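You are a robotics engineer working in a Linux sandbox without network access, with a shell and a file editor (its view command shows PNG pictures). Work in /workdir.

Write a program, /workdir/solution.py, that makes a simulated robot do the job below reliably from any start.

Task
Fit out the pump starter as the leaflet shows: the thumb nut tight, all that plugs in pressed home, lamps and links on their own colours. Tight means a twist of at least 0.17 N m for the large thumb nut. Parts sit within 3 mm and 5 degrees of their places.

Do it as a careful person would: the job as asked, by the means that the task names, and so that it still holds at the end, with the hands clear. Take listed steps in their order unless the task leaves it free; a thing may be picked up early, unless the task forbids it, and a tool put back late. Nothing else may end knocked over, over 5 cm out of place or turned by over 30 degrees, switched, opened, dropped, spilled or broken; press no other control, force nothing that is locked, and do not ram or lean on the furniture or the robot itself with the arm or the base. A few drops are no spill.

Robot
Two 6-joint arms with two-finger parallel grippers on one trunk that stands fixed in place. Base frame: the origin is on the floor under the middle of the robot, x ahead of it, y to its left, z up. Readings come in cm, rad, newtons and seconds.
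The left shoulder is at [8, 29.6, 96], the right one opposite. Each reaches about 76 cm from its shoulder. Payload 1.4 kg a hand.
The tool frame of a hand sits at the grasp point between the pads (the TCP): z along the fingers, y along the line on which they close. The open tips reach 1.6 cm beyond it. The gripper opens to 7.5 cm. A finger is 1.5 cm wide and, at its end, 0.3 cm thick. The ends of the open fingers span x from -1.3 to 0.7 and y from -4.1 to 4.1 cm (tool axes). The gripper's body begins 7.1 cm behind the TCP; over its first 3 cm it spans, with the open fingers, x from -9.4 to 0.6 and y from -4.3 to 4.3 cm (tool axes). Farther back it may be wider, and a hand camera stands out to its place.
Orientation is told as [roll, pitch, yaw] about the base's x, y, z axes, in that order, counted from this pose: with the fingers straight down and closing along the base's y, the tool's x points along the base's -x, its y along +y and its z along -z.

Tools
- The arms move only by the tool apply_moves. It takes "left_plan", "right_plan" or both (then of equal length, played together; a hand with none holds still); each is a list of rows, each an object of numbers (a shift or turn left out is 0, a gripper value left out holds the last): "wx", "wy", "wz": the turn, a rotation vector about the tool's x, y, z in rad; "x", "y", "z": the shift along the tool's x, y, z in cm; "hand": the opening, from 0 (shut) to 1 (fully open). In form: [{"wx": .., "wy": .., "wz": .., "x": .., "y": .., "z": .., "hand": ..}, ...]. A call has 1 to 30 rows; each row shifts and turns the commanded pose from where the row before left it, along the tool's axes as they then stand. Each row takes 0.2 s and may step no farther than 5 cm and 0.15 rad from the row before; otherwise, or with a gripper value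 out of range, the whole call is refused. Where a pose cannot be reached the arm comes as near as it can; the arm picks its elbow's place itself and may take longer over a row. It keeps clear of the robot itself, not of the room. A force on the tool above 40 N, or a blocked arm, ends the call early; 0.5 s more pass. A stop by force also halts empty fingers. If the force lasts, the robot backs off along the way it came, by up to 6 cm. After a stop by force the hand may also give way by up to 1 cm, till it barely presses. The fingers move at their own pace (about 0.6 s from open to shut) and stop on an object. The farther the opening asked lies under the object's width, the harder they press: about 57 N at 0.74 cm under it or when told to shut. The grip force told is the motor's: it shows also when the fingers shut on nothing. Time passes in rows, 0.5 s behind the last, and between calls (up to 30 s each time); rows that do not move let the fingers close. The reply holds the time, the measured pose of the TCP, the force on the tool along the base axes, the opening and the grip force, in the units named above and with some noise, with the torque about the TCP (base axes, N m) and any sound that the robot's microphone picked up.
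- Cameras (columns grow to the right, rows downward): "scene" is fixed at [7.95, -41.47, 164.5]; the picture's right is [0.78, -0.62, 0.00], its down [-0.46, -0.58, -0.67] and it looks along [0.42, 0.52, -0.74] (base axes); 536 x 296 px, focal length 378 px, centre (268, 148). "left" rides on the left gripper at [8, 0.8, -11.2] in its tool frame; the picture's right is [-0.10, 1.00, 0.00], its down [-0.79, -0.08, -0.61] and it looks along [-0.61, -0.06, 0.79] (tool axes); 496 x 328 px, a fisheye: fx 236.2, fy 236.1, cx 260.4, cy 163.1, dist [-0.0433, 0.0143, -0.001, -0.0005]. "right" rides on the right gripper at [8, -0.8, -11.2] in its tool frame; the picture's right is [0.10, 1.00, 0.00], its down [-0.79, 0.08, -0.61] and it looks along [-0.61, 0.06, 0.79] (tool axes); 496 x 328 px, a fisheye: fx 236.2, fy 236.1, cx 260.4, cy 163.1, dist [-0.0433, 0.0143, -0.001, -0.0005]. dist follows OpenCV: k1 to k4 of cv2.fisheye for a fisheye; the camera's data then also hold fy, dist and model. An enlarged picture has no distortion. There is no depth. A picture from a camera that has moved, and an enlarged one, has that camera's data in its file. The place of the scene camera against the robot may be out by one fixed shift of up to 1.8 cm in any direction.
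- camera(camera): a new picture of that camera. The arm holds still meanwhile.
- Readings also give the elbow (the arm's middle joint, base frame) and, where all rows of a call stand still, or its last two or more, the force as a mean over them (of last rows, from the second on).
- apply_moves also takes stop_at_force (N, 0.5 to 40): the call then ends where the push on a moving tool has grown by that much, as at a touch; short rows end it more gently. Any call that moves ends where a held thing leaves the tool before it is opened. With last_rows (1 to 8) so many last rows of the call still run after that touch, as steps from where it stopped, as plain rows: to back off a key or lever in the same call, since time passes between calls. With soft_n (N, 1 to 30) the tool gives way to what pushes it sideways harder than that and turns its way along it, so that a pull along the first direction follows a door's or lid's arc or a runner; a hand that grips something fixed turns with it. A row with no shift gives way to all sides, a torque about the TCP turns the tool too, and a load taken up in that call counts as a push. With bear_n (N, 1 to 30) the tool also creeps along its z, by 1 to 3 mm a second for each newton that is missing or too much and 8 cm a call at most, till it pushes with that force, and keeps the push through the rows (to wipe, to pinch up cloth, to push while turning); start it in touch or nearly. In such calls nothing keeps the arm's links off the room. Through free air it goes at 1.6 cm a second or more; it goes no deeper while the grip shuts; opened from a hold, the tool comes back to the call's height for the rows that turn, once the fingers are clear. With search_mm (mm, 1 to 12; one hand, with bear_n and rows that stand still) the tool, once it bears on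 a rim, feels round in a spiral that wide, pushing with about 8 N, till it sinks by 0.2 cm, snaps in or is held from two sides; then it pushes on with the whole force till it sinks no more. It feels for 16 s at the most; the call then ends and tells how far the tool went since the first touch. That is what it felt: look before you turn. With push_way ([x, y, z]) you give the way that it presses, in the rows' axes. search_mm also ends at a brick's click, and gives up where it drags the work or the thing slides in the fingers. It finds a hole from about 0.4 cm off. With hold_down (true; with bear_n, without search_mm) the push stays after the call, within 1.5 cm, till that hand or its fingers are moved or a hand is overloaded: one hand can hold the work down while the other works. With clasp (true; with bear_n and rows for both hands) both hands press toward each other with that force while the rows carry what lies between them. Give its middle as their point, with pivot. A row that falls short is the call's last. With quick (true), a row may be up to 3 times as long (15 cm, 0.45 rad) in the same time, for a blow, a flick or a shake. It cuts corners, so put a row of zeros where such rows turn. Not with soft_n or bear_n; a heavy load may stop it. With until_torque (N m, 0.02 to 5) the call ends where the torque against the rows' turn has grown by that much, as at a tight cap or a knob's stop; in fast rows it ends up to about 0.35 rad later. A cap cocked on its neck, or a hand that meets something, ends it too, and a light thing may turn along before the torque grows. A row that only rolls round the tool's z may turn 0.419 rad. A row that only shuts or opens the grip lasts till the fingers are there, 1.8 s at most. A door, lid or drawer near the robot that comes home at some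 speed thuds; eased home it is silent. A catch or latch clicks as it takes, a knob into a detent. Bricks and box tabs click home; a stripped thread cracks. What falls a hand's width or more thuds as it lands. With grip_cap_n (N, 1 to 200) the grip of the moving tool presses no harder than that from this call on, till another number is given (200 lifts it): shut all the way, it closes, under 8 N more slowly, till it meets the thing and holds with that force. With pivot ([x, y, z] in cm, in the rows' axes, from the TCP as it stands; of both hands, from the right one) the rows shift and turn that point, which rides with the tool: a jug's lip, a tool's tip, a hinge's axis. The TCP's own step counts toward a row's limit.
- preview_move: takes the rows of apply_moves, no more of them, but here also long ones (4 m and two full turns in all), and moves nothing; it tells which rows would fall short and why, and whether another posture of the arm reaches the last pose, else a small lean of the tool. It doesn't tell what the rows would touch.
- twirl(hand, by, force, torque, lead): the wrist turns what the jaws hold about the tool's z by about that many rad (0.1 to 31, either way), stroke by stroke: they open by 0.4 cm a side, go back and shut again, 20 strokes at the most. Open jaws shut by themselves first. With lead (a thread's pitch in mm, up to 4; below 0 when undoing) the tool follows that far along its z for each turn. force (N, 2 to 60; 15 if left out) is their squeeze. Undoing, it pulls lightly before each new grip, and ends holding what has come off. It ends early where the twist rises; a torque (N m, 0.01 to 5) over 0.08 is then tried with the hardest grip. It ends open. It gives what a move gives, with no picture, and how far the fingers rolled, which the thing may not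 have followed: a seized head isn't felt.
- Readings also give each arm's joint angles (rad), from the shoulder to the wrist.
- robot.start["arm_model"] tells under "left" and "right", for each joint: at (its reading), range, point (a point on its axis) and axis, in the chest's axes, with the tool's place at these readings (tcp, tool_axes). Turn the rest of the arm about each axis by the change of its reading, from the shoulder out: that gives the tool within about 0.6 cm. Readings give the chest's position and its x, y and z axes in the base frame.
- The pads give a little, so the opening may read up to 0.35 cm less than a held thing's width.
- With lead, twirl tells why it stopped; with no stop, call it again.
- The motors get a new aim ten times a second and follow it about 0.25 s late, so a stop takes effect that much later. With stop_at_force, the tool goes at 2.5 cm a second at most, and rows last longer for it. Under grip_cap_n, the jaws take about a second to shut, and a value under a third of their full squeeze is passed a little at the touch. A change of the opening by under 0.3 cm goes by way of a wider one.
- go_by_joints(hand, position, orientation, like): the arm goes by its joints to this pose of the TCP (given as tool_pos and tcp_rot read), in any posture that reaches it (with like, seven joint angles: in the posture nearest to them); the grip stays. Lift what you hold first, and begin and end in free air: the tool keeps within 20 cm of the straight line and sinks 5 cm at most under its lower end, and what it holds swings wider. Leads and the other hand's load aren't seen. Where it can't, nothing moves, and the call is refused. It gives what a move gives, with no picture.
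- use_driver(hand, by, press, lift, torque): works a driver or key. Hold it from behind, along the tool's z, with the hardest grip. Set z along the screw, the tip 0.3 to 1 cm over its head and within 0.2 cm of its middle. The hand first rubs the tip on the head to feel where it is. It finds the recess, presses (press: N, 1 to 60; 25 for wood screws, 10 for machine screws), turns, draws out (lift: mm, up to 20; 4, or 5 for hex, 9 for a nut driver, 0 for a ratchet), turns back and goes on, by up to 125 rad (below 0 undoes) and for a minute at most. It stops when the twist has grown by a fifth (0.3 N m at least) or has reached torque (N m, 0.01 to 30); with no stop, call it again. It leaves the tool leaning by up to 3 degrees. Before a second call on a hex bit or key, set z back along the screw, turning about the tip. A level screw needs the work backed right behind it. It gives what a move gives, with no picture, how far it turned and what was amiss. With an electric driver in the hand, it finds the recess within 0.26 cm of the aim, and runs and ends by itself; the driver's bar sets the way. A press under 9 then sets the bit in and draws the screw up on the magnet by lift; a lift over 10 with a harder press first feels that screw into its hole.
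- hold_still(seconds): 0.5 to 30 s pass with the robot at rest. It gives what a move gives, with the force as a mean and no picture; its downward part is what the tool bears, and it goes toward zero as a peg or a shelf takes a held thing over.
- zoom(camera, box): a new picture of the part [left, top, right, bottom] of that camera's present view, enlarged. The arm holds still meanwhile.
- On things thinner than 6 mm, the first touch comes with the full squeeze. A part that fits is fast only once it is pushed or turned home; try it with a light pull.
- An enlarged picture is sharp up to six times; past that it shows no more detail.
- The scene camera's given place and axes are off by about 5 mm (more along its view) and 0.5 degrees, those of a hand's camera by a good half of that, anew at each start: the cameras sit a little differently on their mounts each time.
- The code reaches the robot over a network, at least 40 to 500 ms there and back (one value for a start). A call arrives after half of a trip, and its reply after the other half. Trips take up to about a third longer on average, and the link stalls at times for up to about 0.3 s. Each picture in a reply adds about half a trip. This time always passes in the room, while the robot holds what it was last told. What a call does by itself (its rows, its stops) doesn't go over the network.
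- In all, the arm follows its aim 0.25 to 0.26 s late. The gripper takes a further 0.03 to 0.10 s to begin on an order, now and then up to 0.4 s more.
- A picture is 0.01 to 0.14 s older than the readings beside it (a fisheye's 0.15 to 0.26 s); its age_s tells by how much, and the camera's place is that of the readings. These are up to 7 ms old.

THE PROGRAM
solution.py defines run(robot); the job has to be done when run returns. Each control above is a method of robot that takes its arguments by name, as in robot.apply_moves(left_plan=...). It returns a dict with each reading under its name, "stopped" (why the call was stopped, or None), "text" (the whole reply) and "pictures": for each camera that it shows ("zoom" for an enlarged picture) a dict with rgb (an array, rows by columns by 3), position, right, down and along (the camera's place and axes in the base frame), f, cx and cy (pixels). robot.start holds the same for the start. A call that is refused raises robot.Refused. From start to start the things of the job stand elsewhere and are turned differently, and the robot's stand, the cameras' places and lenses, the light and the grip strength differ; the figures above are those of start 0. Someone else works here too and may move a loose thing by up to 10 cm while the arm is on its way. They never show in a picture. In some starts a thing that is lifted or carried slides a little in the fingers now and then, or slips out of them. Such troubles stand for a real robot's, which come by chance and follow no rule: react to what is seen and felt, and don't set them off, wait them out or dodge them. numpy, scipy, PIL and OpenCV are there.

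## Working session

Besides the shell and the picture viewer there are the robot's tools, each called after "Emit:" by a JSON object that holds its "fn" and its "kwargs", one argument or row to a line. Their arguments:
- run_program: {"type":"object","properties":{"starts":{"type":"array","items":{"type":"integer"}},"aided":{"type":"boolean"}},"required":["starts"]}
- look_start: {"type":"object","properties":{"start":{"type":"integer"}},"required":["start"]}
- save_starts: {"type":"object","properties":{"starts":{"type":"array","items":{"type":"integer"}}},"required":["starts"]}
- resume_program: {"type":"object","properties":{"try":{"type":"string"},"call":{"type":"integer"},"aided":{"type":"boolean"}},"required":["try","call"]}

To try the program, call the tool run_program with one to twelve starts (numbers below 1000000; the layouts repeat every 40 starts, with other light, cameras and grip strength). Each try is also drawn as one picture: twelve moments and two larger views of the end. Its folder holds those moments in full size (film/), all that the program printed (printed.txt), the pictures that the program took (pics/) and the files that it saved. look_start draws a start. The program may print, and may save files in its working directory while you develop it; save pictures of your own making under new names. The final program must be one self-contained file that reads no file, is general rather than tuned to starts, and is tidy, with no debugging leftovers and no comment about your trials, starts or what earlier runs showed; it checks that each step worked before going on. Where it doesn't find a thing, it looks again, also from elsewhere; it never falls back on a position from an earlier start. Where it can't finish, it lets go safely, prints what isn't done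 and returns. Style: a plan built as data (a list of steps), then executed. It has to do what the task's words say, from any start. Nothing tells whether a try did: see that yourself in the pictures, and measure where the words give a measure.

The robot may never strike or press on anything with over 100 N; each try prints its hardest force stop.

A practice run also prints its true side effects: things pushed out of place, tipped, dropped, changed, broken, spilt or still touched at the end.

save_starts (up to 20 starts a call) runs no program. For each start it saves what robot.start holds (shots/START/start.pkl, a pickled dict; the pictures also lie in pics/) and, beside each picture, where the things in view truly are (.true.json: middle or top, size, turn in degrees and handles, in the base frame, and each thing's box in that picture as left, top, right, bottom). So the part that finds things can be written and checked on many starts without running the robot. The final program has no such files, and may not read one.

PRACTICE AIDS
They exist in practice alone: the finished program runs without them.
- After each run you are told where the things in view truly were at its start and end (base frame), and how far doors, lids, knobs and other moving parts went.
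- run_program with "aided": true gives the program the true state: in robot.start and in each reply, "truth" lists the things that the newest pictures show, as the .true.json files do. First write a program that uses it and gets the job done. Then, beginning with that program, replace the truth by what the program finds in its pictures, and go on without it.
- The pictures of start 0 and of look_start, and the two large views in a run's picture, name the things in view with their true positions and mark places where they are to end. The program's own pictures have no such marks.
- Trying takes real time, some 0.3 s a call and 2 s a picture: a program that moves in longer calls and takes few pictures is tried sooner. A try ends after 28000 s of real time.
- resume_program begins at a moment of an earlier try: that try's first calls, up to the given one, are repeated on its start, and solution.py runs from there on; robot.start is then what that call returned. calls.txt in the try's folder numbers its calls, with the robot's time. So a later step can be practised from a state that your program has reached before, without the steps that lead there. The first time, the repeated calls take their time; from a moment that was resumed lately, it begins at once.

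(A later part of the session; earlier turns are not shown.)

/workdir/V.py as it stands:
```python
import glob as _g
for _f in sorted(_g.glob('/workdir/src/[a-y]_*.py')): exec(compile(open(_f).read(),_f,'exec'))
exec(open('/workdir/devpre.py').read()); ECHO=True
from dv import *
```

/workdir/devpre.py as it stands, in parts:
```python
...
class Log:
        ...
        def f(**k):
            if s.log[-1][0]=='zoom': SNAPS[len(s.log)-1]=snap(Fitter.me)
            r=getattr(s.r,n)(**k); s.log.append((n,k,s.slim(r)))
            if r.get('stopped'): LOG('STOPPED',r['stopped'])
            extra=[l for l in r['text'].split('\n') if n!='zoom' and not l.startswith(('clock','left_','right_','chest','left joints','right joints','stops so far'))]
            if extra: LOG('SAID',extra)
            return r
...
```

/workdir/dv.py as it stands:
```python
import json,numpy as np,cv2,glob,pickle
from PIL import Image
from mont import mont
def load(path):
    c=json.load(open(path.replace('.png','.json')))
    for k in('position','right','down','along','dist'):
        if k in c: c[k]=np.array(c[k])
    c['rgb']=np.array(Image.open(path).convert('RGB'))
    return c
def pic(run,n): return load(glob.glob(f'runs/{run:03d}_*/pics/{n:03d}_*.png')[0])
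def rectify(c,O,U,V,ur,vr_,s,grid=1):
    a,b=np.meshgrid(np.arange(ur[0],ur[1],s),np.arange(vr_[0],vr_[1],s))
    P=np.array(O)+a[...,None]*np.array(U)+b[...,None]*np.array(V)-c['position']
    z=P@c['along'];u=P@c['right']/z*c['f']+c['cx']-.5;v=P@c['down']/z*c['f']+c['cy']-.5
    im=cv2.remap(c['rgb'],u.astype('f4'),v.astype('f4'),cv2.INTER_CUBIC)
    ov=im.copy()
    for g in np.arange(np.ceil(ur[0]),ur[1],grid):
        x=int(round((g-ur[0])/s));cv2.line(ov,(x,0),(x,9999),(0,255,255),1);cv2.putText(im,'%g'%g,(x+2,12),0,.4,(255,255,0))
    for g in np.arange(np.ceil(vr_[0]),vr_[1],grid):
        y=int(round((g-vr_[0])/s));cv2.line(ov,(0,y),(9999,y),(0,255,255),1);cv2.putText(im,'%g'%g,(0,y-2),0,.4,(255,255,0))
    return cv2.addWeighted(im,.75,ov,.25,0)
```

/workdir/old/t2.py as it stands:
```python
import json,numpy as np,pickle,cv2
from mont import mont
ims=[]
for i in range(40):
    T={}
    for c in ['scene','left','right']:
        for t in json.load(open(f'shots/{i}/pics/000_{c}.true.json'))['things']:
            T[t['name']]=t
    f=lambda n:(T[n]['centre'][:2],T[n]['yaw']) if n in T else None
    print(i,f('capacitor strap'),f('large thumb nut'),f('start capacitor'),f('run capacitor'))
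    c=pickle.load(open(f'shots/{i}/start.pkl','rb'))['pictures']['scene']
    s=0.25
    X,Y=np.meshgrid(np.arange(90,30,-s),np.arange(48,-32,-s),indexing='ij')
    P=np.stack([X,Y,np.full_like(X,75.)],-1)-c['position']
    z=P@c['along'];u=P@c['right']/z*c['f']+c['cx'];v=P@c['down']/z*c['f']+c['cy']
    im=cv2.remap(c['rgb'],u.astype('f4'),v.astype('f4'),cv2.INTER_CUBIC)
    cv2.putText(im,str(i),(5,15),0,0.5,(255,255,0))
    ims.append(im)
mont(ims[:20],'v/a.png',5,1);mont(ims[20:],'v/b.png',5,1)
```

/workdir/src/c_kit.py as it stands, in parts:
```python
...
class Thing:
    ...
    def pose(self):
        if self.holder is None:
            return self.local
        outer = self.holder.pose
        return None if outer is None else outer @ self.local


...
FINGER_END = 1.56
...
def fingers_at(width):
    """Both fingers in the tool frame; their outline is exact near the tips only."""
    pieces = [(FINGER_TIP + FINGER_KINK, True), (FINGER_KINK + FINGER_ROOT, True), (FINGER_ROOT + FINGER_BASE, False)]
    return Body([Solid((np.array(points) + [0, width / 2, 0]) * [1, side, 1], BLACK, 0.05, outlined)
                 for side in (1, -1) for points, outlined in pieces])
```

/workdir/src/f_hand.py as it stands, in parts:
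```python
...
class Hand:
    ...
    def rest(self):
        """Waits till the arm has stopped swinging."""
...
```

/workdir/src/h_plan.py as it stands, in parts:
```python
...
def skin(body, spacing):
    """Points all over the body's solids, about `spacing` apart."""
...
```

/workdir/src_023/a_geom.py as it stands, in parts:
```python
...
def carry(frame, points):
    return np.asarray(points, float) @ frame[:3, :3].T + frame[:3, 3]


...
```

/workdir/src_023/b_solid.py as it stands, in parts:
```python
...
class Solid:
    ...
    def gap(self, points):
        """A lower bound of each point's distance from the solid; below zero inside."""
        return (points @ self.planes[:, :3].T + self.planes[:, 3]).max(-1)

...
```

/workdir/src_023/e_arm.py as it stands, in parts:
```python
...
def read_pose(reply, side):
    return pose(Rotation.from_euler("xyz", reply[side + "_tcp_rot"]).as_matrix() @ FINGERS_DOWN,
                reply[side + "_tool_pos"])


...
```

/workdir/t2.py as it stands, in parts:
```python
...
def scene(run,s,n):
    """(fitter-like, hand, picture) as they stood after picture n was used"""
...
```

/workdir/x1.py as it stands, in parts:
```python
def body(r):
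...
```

View /workdir/v/a.png

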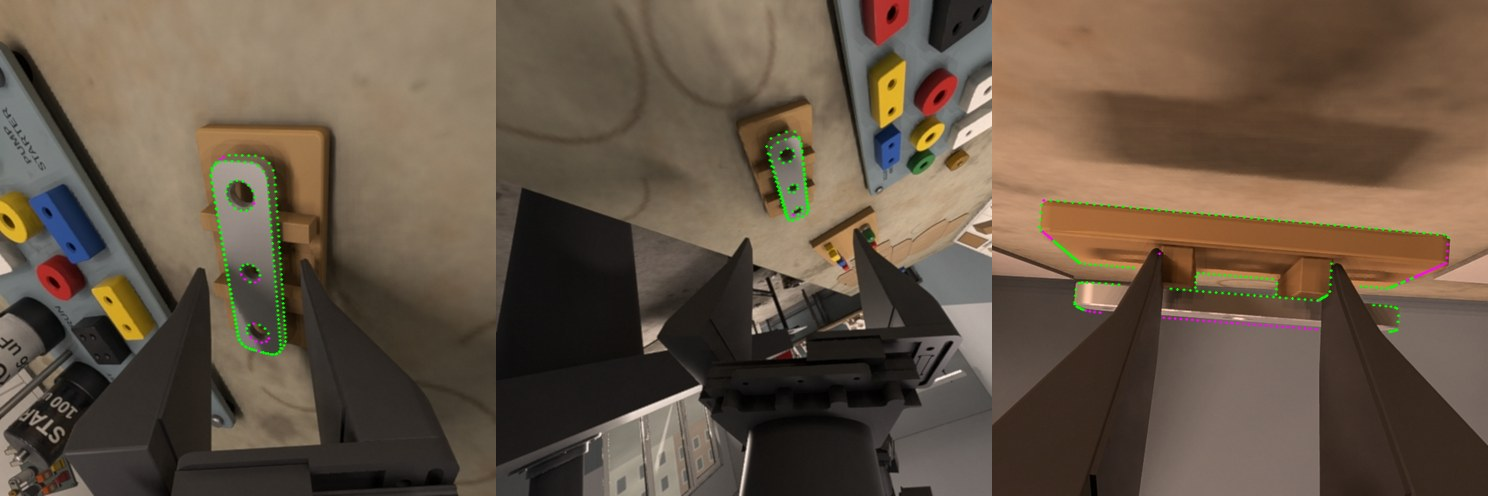

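```bash
cd /workdir && cat rl.py | head -14; cat > t17.py <<'EOF'
from t2 import *
import V; V.ECHO=False
for s,a,b in((104,219,233),(89,263,277)):
  log=pickle.load(open(f'runs/024_start{s}/log.pkl','rb')); f,h,pc=scene(24,s,a-1); rest=f.things['strap rest']
  j=a-1
  while 'left_tool_pos' not in log[j][2]: j-=1
  r0=read_pose(log[j][2],'left'); corr=h.pose@inv(r0)
  for n in range(a,b):
    k,kw,r=log[n]
    if 'left_tool_pos' not in r: continue
    T=inv(rest.pose)@corr@read_pose(r,'left'); pts=carry(T,skin(fingers_at(r['left_width']),.1)); 
    gaps=[so.gap(pts).min()-.05 for so in rest.body.solids]+[f.things['strap'].body.solids[0].gap(carry(inv(f.things['strap'].local),pts)).min()-.05]
    print(n,k[:5],carry(T,(0,0,FINGER_END)).round(2),r['left_width'],np.array(r['left_force']),np.round(gaps,2))
EOF
OMP_NUM_THREADS=1 python t17.py
```

```text
from V import *
def zooms(run,start):
    """call number -> picture data"""
    d=f'runs/{run:03d}_start{start}'; log=pickle.load(open(d+'/log.pkl','rb'))
    calls=[k for k,l in enumerate(log) if l[0]=='zoom']; files=sorted(glob.glob(d+'/pics/*_zoom.png'),key=lambda f:int(f.split('/')[-1].split('_')[0]))
    return dict(zip(calls,files)),log
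class Fake: Refused=KeyError
def state(run,start,n):
    import glob
    p=f'runs/{run:03d}_start{start}/state_{n:04d}.pkl'; r=Fake(); st=pickle.load(open(p,'rb'))
    f=restore(r,p); return f
219 apply [-0.2   0.07  1.63] 3.68 [-3.2  2.   3.1] [ 0.06  0.82 -0.06  0.34]
220 apply [-0.05  0.02  1.6 ] 3.68 [-2.2  1.   2.3] [ 0.03  0.77 -0.12  0.44]
221 apply [0.21 0.07 1.63] 3.68 [-3.1  1.5  2.8] [ 0.06  0.82 -0.16  0.44]
222 apply [0.22 0.   1.6 ] 3.68 [-2.3  1.6  4.8] [ 0.03  0.75 -0.14  0.44]
223 apply [ 0.24 -0.    1.61] 3.68 [-2.8  1.   3.7] [ 0.05  0.75 -0.13  0.42]
224 apply [0.26 0.   1.63] 3.68 [-1.4  1.6  2.3] [ 0.05  0.74 -0.12  0.4 ]
225 apply [ 0.27 -0.    1.6 ] 3.68 [-0.7  0.6  3.6] [ 0.03  0.74 -0.12  0.4 ]
226 apply [ 0.32 -0.01  1.61] 3.68 [-0.2 -0.4  2.8] [ 0.03  0.74 -0.12  0.38]
227 apply [0.3  0.08 1.62] 3.69 [-2.1  1.5  4.7] [ 0.04  0.83 -0.18  0.38]
228 apply [ 0.34 -0.02  1.59] 3.69 [-2.9  2.3  4.1] [-0.    0.73 -0.12  0.36]
229 apply [0.35 0.07 1.61] 3.68 [0.9 0.2 3.2] [ 0.03  0.81 -0.19  0.34]
230 apply [ 0.34 -0.02  1.58] 3.72 [-1.2  2.4  4.7] [-0.02  0.73 -0.14  0.38]
231 apply [ 1.9  -0.29  2.96] 0.55 [-0.7  0.7  5.6] [2.01 1.03 0.99 0.39]
232 hold_ [ 1.92 -0.3   2.95] 0.55 [-0.8  1.   5.1] [2.01 1.03 0.99 0.39]
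263 apply [-0.17 -0.04  1.68] 3.66 [-3.1  1.5  2.3] [ 0.12  0.71 -0.03  0.36]
264 apply [ 0.31 -0.07  1.73] 3.66 [-2.3  0.9  2.7] [ 0.14  0.7  -0.07  0.35]
265 apply [ 0.35 -0.14  1.68] 3.66 [-1.9  1.8  1.3] [ 0.1   0.64 -0.02  0.32]
266 apply [ 0.36 -0.17  1.68] 3.66 [-1.4  1.   2.6] [ 0.1   0.61 -0.02  0.32]
267 apply [ 0.39 -0.08  1.69] 3.66 [-1.2  0.1  0.2] [ 0.11  0.69 -0.07  0.31]
268 apply [ 0.36 -0.13  1.67] 3.68 [-1.8  1.8  1.2] [ 0.09  0.65 -0.03  0.33]
269 apply [ 0.36 -0.11  1.66] 3.68 [-1.1  1.2  3.1] [ 0.08  0.66 -0.05  0.34]
270 apply [ 0.38 -0.09  1.68] 3.68 [1.2 0.7 2.3] [ 0.09  0.68 -0.06  0.32]
271 apply [ 0.36 -0.13  1.65] 3.68 [-1.2 -0.1  2.1] [ 0.06  0.64 -0.06  0.35]
272 apply [ 0.38 -0.15  1.65] 3.68 [ 0.5 -0.1  4. ] [ 0.06  0.62 -0.06  0.33]
273 apply [ 0.38 -0.13  1.65] 3.68 [ 0.5 -0.3  3.6] [ 0.06  0.64 -0.06  0.33]
274 apply [ 0.38 -0.12  1.65] 3.68 [-0.7  1.1  3.5] [ 0.06  0.65 -0.06  0.33]
275 apply [ 1.16 -0.32  2.43] 0.56 [-0.8  0.1  4.8] [ 1.5   0.53  0.78 -0.12]
276 hold_ [ 1.16 -0.32  2.43] 0.55 [0.4 0.5 4. ] [ 1.5   0.53  0.78 -0.12]
```

```bash
cd /workdir && W=170 ./L 24 88 'start cap|closed|lifted|SAID|settled' | grep -v 'track\|search' | sed -n 4,20p; for s in 104 89 88 114 100 87 91; do echo == $s; W=130 ./L 24 $s 'lifted|SAID|STOP|closed' | tr '\n' ';' | sed -E 's/(lifted \[[^ ]+ [^ ]+ [^ ]+) [^]]*\]/\1]/g; s/(closed [^ ]+ [^ ]+) [^ ]+ (\[[^ ]+ [^ ]+ [^ ]+) [^]]*\]/\1 \2]/g'; echo; done
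```

```text
[4] SAID ['head pan, tilt: [.442, 1.094]']
[6] SAID ['head pan, tilt: [.442, 1.094]']
[7] SAID ['head pan, tilt: [.442, 1.094]']
[9] SAID ['head pan, tilt: [.442, 1.094]']
[10] SAID ['head pan, tilt: [.442, 1.094]']
[12] SAID ['head pan, tilt: [.442, 1.094]']
[13] SAID ['head pan, tilt: [.442, 1.094]']
[14] SAID ['head pan, tilt: [.442, 1.094]']
[15] SAID ['head pan, tilt: [.442, 1.094]']
[17] SAID ['head pan, tilt: [.442, 1.094]']
[18] SAID ['head pan, tilt: [.442, 1.094]']
[20] SAID ['head pan, tilt: [.442, 1.094]']
[21] SAID ['head pan, tilt: [.442, 1.094]']
[23] SAID ['head pan, tilt: [.442, 1.094]']
[24] SAID ['head pan, tilt: [.442, 1.094]']
[25] SAID ['head pan, tilt: [.442, 1.094]']
[27] SAID ['head pan, tilt: [.442, 1.094]']
== 104
[47] closed 3.4 3.5 [.031 -.001 .028];[53] lifted [.14 .029 3.065];[116] closed 3.88 3.98 [.091 -.011 .021];[120] lifted [-.224 .046 2.576];[170] closed 4.09 4.22 [.189 -.092 -.045];[175] lifted [-.062 .031 2.75];[231] closed .55 2.247 [1.298 -.734 1.36];[259] closed 2.13 2.273 [-.172 .038 -.076];[264] lifted [-.312 .206 2.729];[315] closed 4.09 4.22 [.073 .078 -.101];[320] lifted [-.056 .006 2.814];
== 89
[46] closed 3.41 3.5 [-. .02 .01];[52] lifted [-.154 .012 2.629];[96] closed 3.38 3.5 [.011 .031 -.01];[102] lifted [.09 .088 3.024];[150] closed 3.89 3.98 [-.041 -.001 -.099];[155] lifted [-.534 -.055 2.026];[212] closed 4.05 4.22 [-.048 -.012 .019];[217] lifted [.034 .047 2.766];[275] closed .56 2.247 [.647 -.416 .762];[299] closed 2.15 2.273 [-.028 -.062 .01];[304] lifted [-.217 .111 2.705];[355] closed 4.07 4.22 [.085 .093 .041];[360] lifted [-.04 -.141 2.923];
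== 88
[1] SAID ['head pan, tilt: [.442, 1.094]'];[2] SAID ['head pan, tilt: [.442, 1.094]'];[3] SAID ['head pan, tilt: [.442, 1.094]'];[4] SAID ['head pan, tilt: [.442, 1.094]'];[6] SAID ['head pan, tilt: [.442, 1.094]'];[7] SAID ['head pan, tilt: [.442, 1.094]'];[9] SAID ['head pan, tilt: [.442, 1.094]'];[10] SAID ['head pan, tilt: [.442, 1.094]'];[12] SAID ['head pan, tilt: [.442, 1.094]'];[13] SAID ['head pan, tilt: [.442, 1.094]'];[14] SAID ['head pan, tilt: [.442, 1.094]'];[15] SAID ['head pan, tilt: [.442, 1.094]'];[17] SAID ['head pan, tilt: [.442, 1.094]'];[18] SAID ['head pan, tilt: [.442, 1.094]'];[20] SAID ['head pan, tilt: [.442, 1.094]'];[21] SAID ['head pan, tilt: [.442, 1.094]'];[23] SAID ['head pan, tilt: [.442, 1.094]'];[24] SAID ['head pan, tilt: [.442, 1.094]'];[25] SAID ['head pan, tilt: [.442, 1.094]'];[27] SAID ['head pan, tilt: [.442, 1.094]'];[28] SAID ['head pan, tilt: [.442, 1.094]'];[29] SAID ['head pan, tilt: [.442, 1.094]'];[31] SAID ['head pan, tilt: [.442, 1.094]'];[32] SAID ['head pan, tilt: [.442, 1.094]'];[33] SAID ['head pan, tilt: [.442, 1.094]'];[34] SAID ['head pan, tilt: [.442, 1.094]'];[36] SAID ['head pan, tilt: [.442, 1.094]'];[37] SAID ['head pan, tilt: [.442, 1.094]'];[38] SAID ['head pan, tilt: [.442, 1.094]'];[39] SAID ['head pan, tilt: [.442, 1.094]'];[41] SAID ['head pan, tilt: [.442, 1.094]'];[42] SAID ['head pan, tilt: [.442, 1.094]'];[43] SAID ['head pan, tilt: [.442, 1.094]'];[44] SAID ['head pan, tilt: [.442, 1.094]'];[46] SAID ['head pan, tilt: [.442, 1.094]'];[47] SAID ['head pan, tilt: [.442, 1.094]'];[47] closed 3.4 3.5 [-.043 .012 -.065];[48] SAID ['head pan, tilt: [.442, 1.094]'];[49] SAID ['head pan, tilt: [.442, 1.094]'];[50] SAID ['head pan, tilt: [.442, 1.094]'];[51] SAID ['head pan, tilt: [.442, 1.094]'];[52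] SAID ['head pan, tilt: [.442, 1.094]'];[52] lifted [.016 -.092 2.97];[53] SAID ['head pan, tilt: [.442, 1.094]'];[55] SAID ['head pan, tilt: [.442, 1.094]'];[56] SAID ['head pan, tilt: [.442, 1.094]'];[57] SAID ['head pan, tilt: [.442, 1.094]'];[59] SAID ['head pan, tilt: [.442, 1.094]'];[60] SAID ['head pan, tilt: [.442, 1.094]'];[61] SAID ['head pan, tilt: [.442, 1.094]'];[62] SAID ['head pan, tilt: [.442, 1.094]'];[65] SAID ['head pan, tilt: [.442, 1.094]'];[66] SAID ['head pan, tilt: [.442, 1.094]'];[67] SAID ['head pan, tilt: [.442, 1.094]'];[68] SAID ['head pan, tilt: [.442, 1.094]'];[69] SAID ['head pan, tilt: [.442, 1.094]'];[71] SAID ['head pan, tilt: [.442, 1.094]'];[72] SAID ['head pan, tilt: [.442, 1.094]'];[73] SAID ['head pan, tilt: [.442, 1.094]'];[74] SAID ['head pan, tilt: [.442, 1.094]'];[75] SAID ['head pan, tilt: [.442, 1.094]'];[76] SAID ['head pan, tilt: [.442, 1.094]'];[77] SAID ['head pan, tilt: [.442, 1.094]'];[78] SAID ['head pan, tilt: [.442, 1.094]'];[80] SAID ['head pan, tilt: [.442, 1.094]'];[81] SAID ['head pan, tilt: [.442, 1.094]'];[82] SAID ['head pan, tilt: [.442, 1.094]'];[84] SAID ['head pan, tilt: [.442, 1.094]'];[85] SAID ['head pan, tilt: [.442, 1.094]'];[86] SAID ['head pan, tilt: [.442, 1.094]'];[87] SAID ['head pan, tilt: [.442, 1.094]'];[89] SAID ['head pan, tilt: [.442, 1.094]'];[90] SAID ['head pan, tilt: [.442, 1.094]'];[91] SAID ['head pan, tilt: [.442, 1.094]'];[93] SAID ['head pan, tilt: [.442, 1.094]'];[94] SAID ['head pan, tilt: [.442, 1.094]'];[94] closed 3.89 3.98 [.122 -.01 -.01];[95] SAID ['head pan, tilt: [.442, 1.094]'];[96] SAID ['head pan, tilt: [.442, 1.094]'];[97] SAID ['head pan, tilt: [.442, 1.094]'];[97] lifted [-1.056 -.104 .377];[98] SAID ['head pan, tilt: [.442, 1.094]'];[99] SAID ['head pan, tilt: [.442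, 1.094]'];[100] SAID ['head pan, tilt: [.442, 1.094]'];[101] SAID ['head pan, tilt: [.442, 1.094]'];[102] SAID ['head pan, tilt: [.442, 1.094]'];[103] SAID ['head pan, tilt: [.442, 1.094]'];[104] SAID ['head pan, tilt: [.442, 1.094]'];[105] SAID ['head pan, tilt: [.442, 1.094]'];[106] SAID ['head pan, tilt: [.442, 1.094]'];[107] SAID ['head pan, tilt: [.442, 1.094]'];[108] SAID ['head pan, tilt: [.442, 1.094]'];[110] SAID ['head pan, tilt: [.442, 1.094]'];[111] SAID ['head pan, tilt: [.442, 1.094]'];[112] SAID ['head pan, tilt: [.442, 1.094]'];[113] SAID ['head pan, tilt: [.442, 1.094]'];[115] SAID ['head pan, tilt: [.442, 1.094]'];[116] SAID ['head pan, tilt: [.442, 1.094]'];[117] SAID ['head pan, tilt: [.442, 1.094]'];[118] SAID ['head pan, tilt: [.442, 1.094]'];[120] SAID ['head pan, tilt: [.442, 1.094]'];[121] SAID ['head pan, tilt: [.442, 1.094]'];[121] closed 3.89 3.98 [.029 -.039 .03];[122] SAID ['head pan, tilt: [.442, 1.094]'];[123] SAID ['head pan, tilt: [.442, 1.094]'];[124] SAID ['head pan, tilt: [.442, 1.094]'];[125] SAID ['head pan, tilt: [.442, 1.094]'];[125] lifted [-.63 -.036 1.13];[126] SAID ['head pan, tilt: [.442, 1.094]'];[128] SAID ['head pan, tilt: [.442, 1.094]'];[129] SAID ['head pan, tilt: [.442, 1.094]'];[131] SAID ['head pan, tilt: [.442, 1.094]'];[132] SAID ['head pan, tilt: [.442, 1.094]'];[133] SAID ['head pan, tilt: [.442, 1.094]'];[134] SAID ['head pan, tilt: [.442, 1.094]'];[135] SAID ['head pan, tilt: [.442, 1.094]'];[138] SAID ['head pan, tilt: [.442, 1.094]'];[139] SAID ['head pan, tilt: [.442, 1.094]'];[140] SAID ['head pan, tilt: [.442, 1.094]'];[141] SAID ['head pan, tilt: [.442, 1.094]'];[142] SAID ['head pan, tilt: [.442, 1.094]'];[143] SAID ['head pan, tilt: [.442, 1.094]'];[144] SAID ['head pan, tilt: [.442, 1.094]'];[145] SAID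 ['head pan, tilt: [.442, 1.094]'];[146] SAID ['head pan, tilt: [.442, 1.094]'];[147] SAID ['head pan, tilt: [.442, 1.094]'];[148] SAID ['head pan, tilt: [.442, 1.094]'];[149] SAID ['head pan, tilt: [.442, 1.094]'];[150] SAID ['head pan, tilt: [.442, 1.094]'];[151] SAID ['head pan, tilt: [.442, 1.094]'];[152] SAID ['head pan, tilt: [.442, 1.094]'];[153] SAID ['head pan, tilt: [.442, 1.094]'];[154] SAID ['head pan, tilt: [.442, 1.094]'];[155] SAID ['head pan, tilt: [.442, 1.094]'];[156] SAID ['head pan, tilt: [.442, 1.094]'];[157] SAID ['head pan, tilt: [.442, 1.094]'];[158] SAID ['head pan, tilt: [.442, 1.094]'];[159] SAID ['head pan, tilt: [.442, 1.094]'];[160] SAID ['head pan, tilt: [.442, 1.094]'];[161] SAID ['head pan, tilt: [.442, 1.094]'];[162] SAID ['head pan, tilt: [.442, 1.094]'];[164] SAID ['head pan, tilt: [.442, 1.094]'];[165] SAID ['head pan, tilt: [.442, 1.094]'];[166] SAID ['head pan, tilt: [.442, 1.094]'];[167] SAID ['head pan, tilt: [.442, 1.094]'];[168] SAID ['head pan, tilt: [.442, 1.094]'];[169] SAID ['head pan, tilt: [.442, 1.094]'];[171] SAID ['head pan, tilt: [.442, 1.094]'];[172] SAID ['head pan, tilt: [.442, 1.094]'];[173] SAID ['head pan, tilt: [.442, 1.094]'];[174] SAID ['head pan, tilt: [.442, 1.094]'];[176] SAID ['head pan, tilt: [.442, 1.094]'];[177] SAID ['head pan, tilt: [.442, 1.094]'];[178] SAID ['head pan, tilt: [.442, 1.094]'];[179] SAID ['head pan, tilt: [.442, 1.094]'];[180] SAID ['head pan, tilt: [.442, 1.094]'];[182] SAID ['head pan, tilt: [.442, 1.094]'];[183] SAID ['head pan, tilt: [.442, 1.094]'];[184] SAID ['head pan, tilt: [.442, 1.094]'];[185] SAID ['head pan, tilt: [.442, 1.094]'];[187] SAID ['head pan, tilt: [.442, 1.094]'];[188] SAID ['head pan, tilt: [.442, 1.094]'];[189] SAID ['head pan, tilt: [.442, 1.094]'];[190] SAID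 ['head pan, tilt: [.442, 1.094]'];[190] closed 4.08 4.22 [-.051 -.03 -.038];[191] SAID ['head pan, tilt: [.442, 1.094]'];[192] SAID ['head pan, tilt: [.442, 1.094]'];[193] SAID ['head pan, tilt: [.442, 1.094]'];[194] SAID ['head pan, tilt: [.442, 1.094]'];[195] SAID ['head pan, tilt: [.442, 1.094]'];[195] lifted [-.099 -.008 2.712];[196] SAID ['head pan, tilt: [.442, 1.094]'];[197] SAID ['head pan, tilt: [.442, 1.094]'];[199] SAID ['head pan, tilt: [.442, 1.094]'];[200] SAID ['head pan, tilt: [.442, 1.094]'];[202] SAID ['head pan, tilt: [.442, 1.094]'];[203] SAID ['head pan, tilt: [.442, 1.094]'];[204] SAID ['head pan, tilt: [.442, 1.094]'];[205] SAID ['head pan, tilt: [.442, 1.094]'];[206] SAID ['head pan, tilt: [.442, 1.094]'];[209] SAID ['head pan, tilt: [.442, 1.094]'];[210] SAID ['head pan, tilt: [.442, 1.094]'];[211] SAID ['head pan, tilt: [.442, 1.094]'];[212] SAID ['head pan, tilt: [.442, 1.094]'];[213] SAID ['head pan, tilt: [.442, 1.094]'];[214] SAID ['head pan, tilt: [.442, 1.094]'];[215] SAID ['head pan, tilt: [.442, 1.094]'];[216] SAID ['head pan, tilt: [.442, 1.094]'];[217] SAID ['head pan, tilt: [.442, 1.094]'];[218] SAID ['head pan, tilt: [.442, 1.094]'];[219] SAID ['head pan, tilt: [.442, 1.094]'];[220] SAID ['head pan, tilt: [.442, 1.094]'];[221] SAID ['head pan, tilt: [.442, 1.094]'];[222] SAID ['head pan, tilt: [.442, 1.094]'];[223] SAID ['head pan, tilt: [.442, 1.094]'];[224] SAID ['head pan, tilt: [.442, 1.094]'];[225] SAID ['head pan, tilt: [.442, 1.094]'];[226] SAID ['head pan, tilt: [.442, 1.094]'];[227] SAID ['head pan, tilt: [.442, 1.094]'];[228] SAID ['head pan, tilt: [.442, 1.094]'];[229] SAID ['head pan, tilt: [.442, 1.094]'];[230] SAID ['head pan, tilt: [.442, 1.094]'];[231] SAID ['head pan, tilt: [.442, 1.094]'];[232] SAID ['head pan, tilt: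 [.442, 1.094]'];[233] SAID ['head pan, tilt: [.442, 1.094]'];[234] SAID ['head pan, tilt: [.442, 1.094]'];[235] SAID ['head pan, tilt: [.442, 1.094]'];[236] SAID ['head pan, tilt: [.442, 1.094]'];[238] SAID ['head pan, tilt: [.442, 1.094]'];[239] SAID ['head pan, tilt: [.442, 1.094]'];[240] SAID ['head pan, tilt: [.442, 1.094]'];[241] SAID ['head pan, tilt: [.442, 1.094]'];[243] SAID ['head pan, tilt: [.442, 1.094]'];[244] SAID ['head pan, tilt: [.442, 1.094]'];[245] SAID ['head pan, tilt: [.442, 1.094]'];[246] SAID ['head pan, tilt: [.442, 1.094]'];[248] SAID ['head pan, tilt: [.442, 1.094]'];[249] SAID ['head pan, tilt: [.442, 1.094]'];[251] SAID ['head pan, tilt: [.442, 1.094]'];[252] SAID ['head pan, tilt: [.442, 1.094]'];[253] SAID ['head pan, tilt: [.442, 1.094]'];[253] closed 2.18 2.273 [.101 -.041 .047];[254] SAID ['head pan, tilt: [.442, 1.094]'];[255] SAID ['head pan, tilt: [.442, 1.094]'];[256] SAID ['head pan, tilt: [.442, 1.094]'];[257] SAID ['head pan, tilt: [.442, 1.094]'];[257] lifted [-.205 .167 2.575];[258] SAID ['head pan, tilt: [.442, 1.094]'];[260] SAID ['head pan, tilt: [.442, 1.094]'];[261] SAID ['head pan, tilt: [.442, 1.094]'];[263] SAID ['head pan, tilt: [.442, 1.094]'];[264] SAID ['head pan, tilt: [.442, 1.094]'];[265] SAID ['head pan, tilt: [.442, 1.094]'];[268] SAID ['head pan, tilt: [.442, 1.094]'];[269] SAID ['head pan, tilt: [.442, 1.094]'];[270] SAID ['head pan, tilt: [.442, 1.094]'];[271] SAID ['head pan, tilt: [.442, 1.094]'];[272] SAID ['head pan, tilt: [.442, 1.094]'];[273] SAID ['head pan, tilt: [.442, 1.094]'];[274] SAID ['head pan, tilt: [.442, 1.094]'];[275] SAID ['head pan, tilt: [.442, 1.094]'];[276] SAID ['head pan, tilt: [.442, 1.094]'];[277] SAID ['head pan, tilt: [.442, 1.094]'];[278] SAID ['head pan, tilt: [.442, 1.094]'];[279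] SAID ['head pan, tilt: [.442, 1.094]'];[280] SAID ['head pan, tilt: [.442, 1.094]'];[281] SAID ['head pan, tilt: [.442, 1.094]'];[282] SAID ['head pan, tilt: [.442, 1.094]'];[283] SAID ['head pan, tilt: [.442, 1.094]'];[284] SAID ['head pan, tilt: [.442, 1.094]'];[285] SAID ['head pan, tilt: [.442, 1.094]'];[287] SAID ['head pan, tilt: [.442, 1.094]'];[288] SAID ['head pan, tilt: [.442, 1.094]'];[289] SAID ['head pan, tilt: [.442, 1.094]'];[290] SAID ['head pan, tilt: [.442, 1.094]'];[291] SAID ['head pan, tilt: [.442, 1.094]'];[293] SAID ['head pan, tilt: [.442, 1.094]'];[294] SAID ['head pan, tilt: [.442, 1.094]'];[295] SAID ['head pan, tilt: [.442, 1.094]'];[296] SAID ['head pan, tilt: [.442, 1.094]'];[298] SAID ['head pan, tilt: [.442, 1.094]'];[299] SAID ['head pan, tilt: [.442, 1.094]'];[300] SAID ['head pan, tilt: [.442, 1.094]'];[302] SAID ['head pan, tilt: [.442, 1.094]'];[303] SAID ['head pan, tilt: [.442, 1.094]'];[305] SAID ['head pan, tilt: [.442, 1.094]'];[306] SAID ['head pan, tilt: [.442, 1.094]'];[306] closed 4.06 4.22 [.03 .03 -.011];[307] SAID ['head pan, tilt: [.442, 1.094]'];[308] SAID ['head pan, tilt: [.442, 1.094]'];[309] SAID ['head pan, tilt: [.442, 1.094]'];[309] lifted [-.167 -.303 2.097];[310] SAID ['head pan, tilt: [.442, 1.094]'];[312] SAID ['head pan, tilt: [.442, 1.094]'];[313] SAID ['head pan, tilt: [.442, 1.094]'];[315] SAID ['head pan, tilt: [.442, 1.094]'];[316] SAID ['head pan, tilt: [.442, 1.094]'];[317] SAID ['head pan, tilt: [.442, 1.094]'];[320] SAID ['head pan, tilt: [.442, 1.094]'];[321] SAID ['head pan, tilt: [.442, 1.094]'];[322] SAID ['head pan, tilt: [.442, 1.094]'];[323] SAID ['head pan, tilt: [.442, 1.094]'];[324] SAID ['head pan, tilt: [.442, 1.094]'];[325] SAID ['head pan, tilt: [.442, 1.094]'];[326] SAID ['head pan,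 tilt: [.442, 1.094]'];[327] SAID ['head pan, tilt: [.442, 1.094]'];[328] SAID ['head pan, tilt: [.442, 1.094]'];[329] SAID ['head pan, tilt: [.442, 1.094]'];[330] SAID ['head pan, tilt: [.442, 1.094]'];[331] SAID ['head pan, tilt: [.442, 1.094]'];[332] SAID ['head pan, tilt: [.442, 1.094]'];[333] SAID ['head pan, tilt: [.442, 1.094]'];[334] SAID ['head pan, tilt: [.442, 1.094]'];[336] SAID ['head pan, tilt: [.442, 1.094]'];[337] SAID ['head pan, tilt: [.442, 1.094]'];
== 114
[45] closed 3.34 3.5 [.01 .02 -.01];[51] lifted [-.027 -.012 2.824];[93] closed 3.39 3.5 [-.026 -.107 -.194];[98] lifted [-.018 -.12 2.89];[159] closed 3.91 3.98 [.009 .041 .];[164] lifted [-.15 -.026 2.304];[211] closed 4.08 4.22 [.133 .004 .116];[216] lifted [.033 -.012 2.574];[281] closed 2.13 2.247 [-.079 .059 -.021];[287] lifted [-.266 .199 2.804];[340] closed 4.06 4.22 [.05 -.008 .031];[345] lifted [.062 .071 3.148];
== 100
[46] closed 3.38 3.5 [.003 .01 -.001];[51] lifted [-.299 .082 2.156];[90] closed 3.39 3.5 [.106 .046 .096];[95] lifted [-.204 -.139 2.578];[160] closed 3.86 3.98 [.098 .005 .001];[165] lifted [-.656 .038 2.203];[208] closed 4.1 4.22 [.031 -.002 -.021];[211] lifted [-.724 -.111 1.15];[264] closed 2.12 2.247 [-.096 .047 -.14];[270] lifted [-.347 .281 2.594];[329] closed 4.09 4.22 [.068 -.015 -.002];[332] lifted [-.191 -.178 2.273];
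== 87
[48] closed 3.37 3.5 [. -.001 -.];[53] lifted [-.064 .006 2.551];[99] closed 3.36 3.5 [.001 .03 .02];[104] lifted [-.065 -.091 2.814];[150] closed 3.86 3.98 [-. -.031 -.];[154] lifted [-.727 -.095 1.829];[197] closed 4.07 4.22 [.02 -.021 -.011];[202] lifted [-.264 -.052 2.487];[257] closed 2.15 2.273 [-.14 .113 -.128];[263] lifted [-.536 .418 2.47];[310] closed 4.06 4.22 [-.029 .03 -.02];[313] lifted [-.232 -.213 2.308];
== 91
[47] closed 3.34 3.5 [-. -.01 -.011];[53] lifted [-.202 -.038 2.691];[95] closed 3.33 3.5 [.033 .05 .049];[100] lifted [-.094 -.003 2.852];[169] closed 3.85 3.98 [. -.01 -.02];[174] lifted [-.267 .106 2.405];[222] closed 4.04 4.22 [.023 .048 .048];[227] lifted [-.163 -.065 2.781];[281] closed 2.14 2.247 [-.182 .145 -.117];[286] lifted [-.332 .186 2.6];[333] closed 4.08 4.22 [-.025 -.119 .002];[336] lifted [-.328 -.437 2.141];
```

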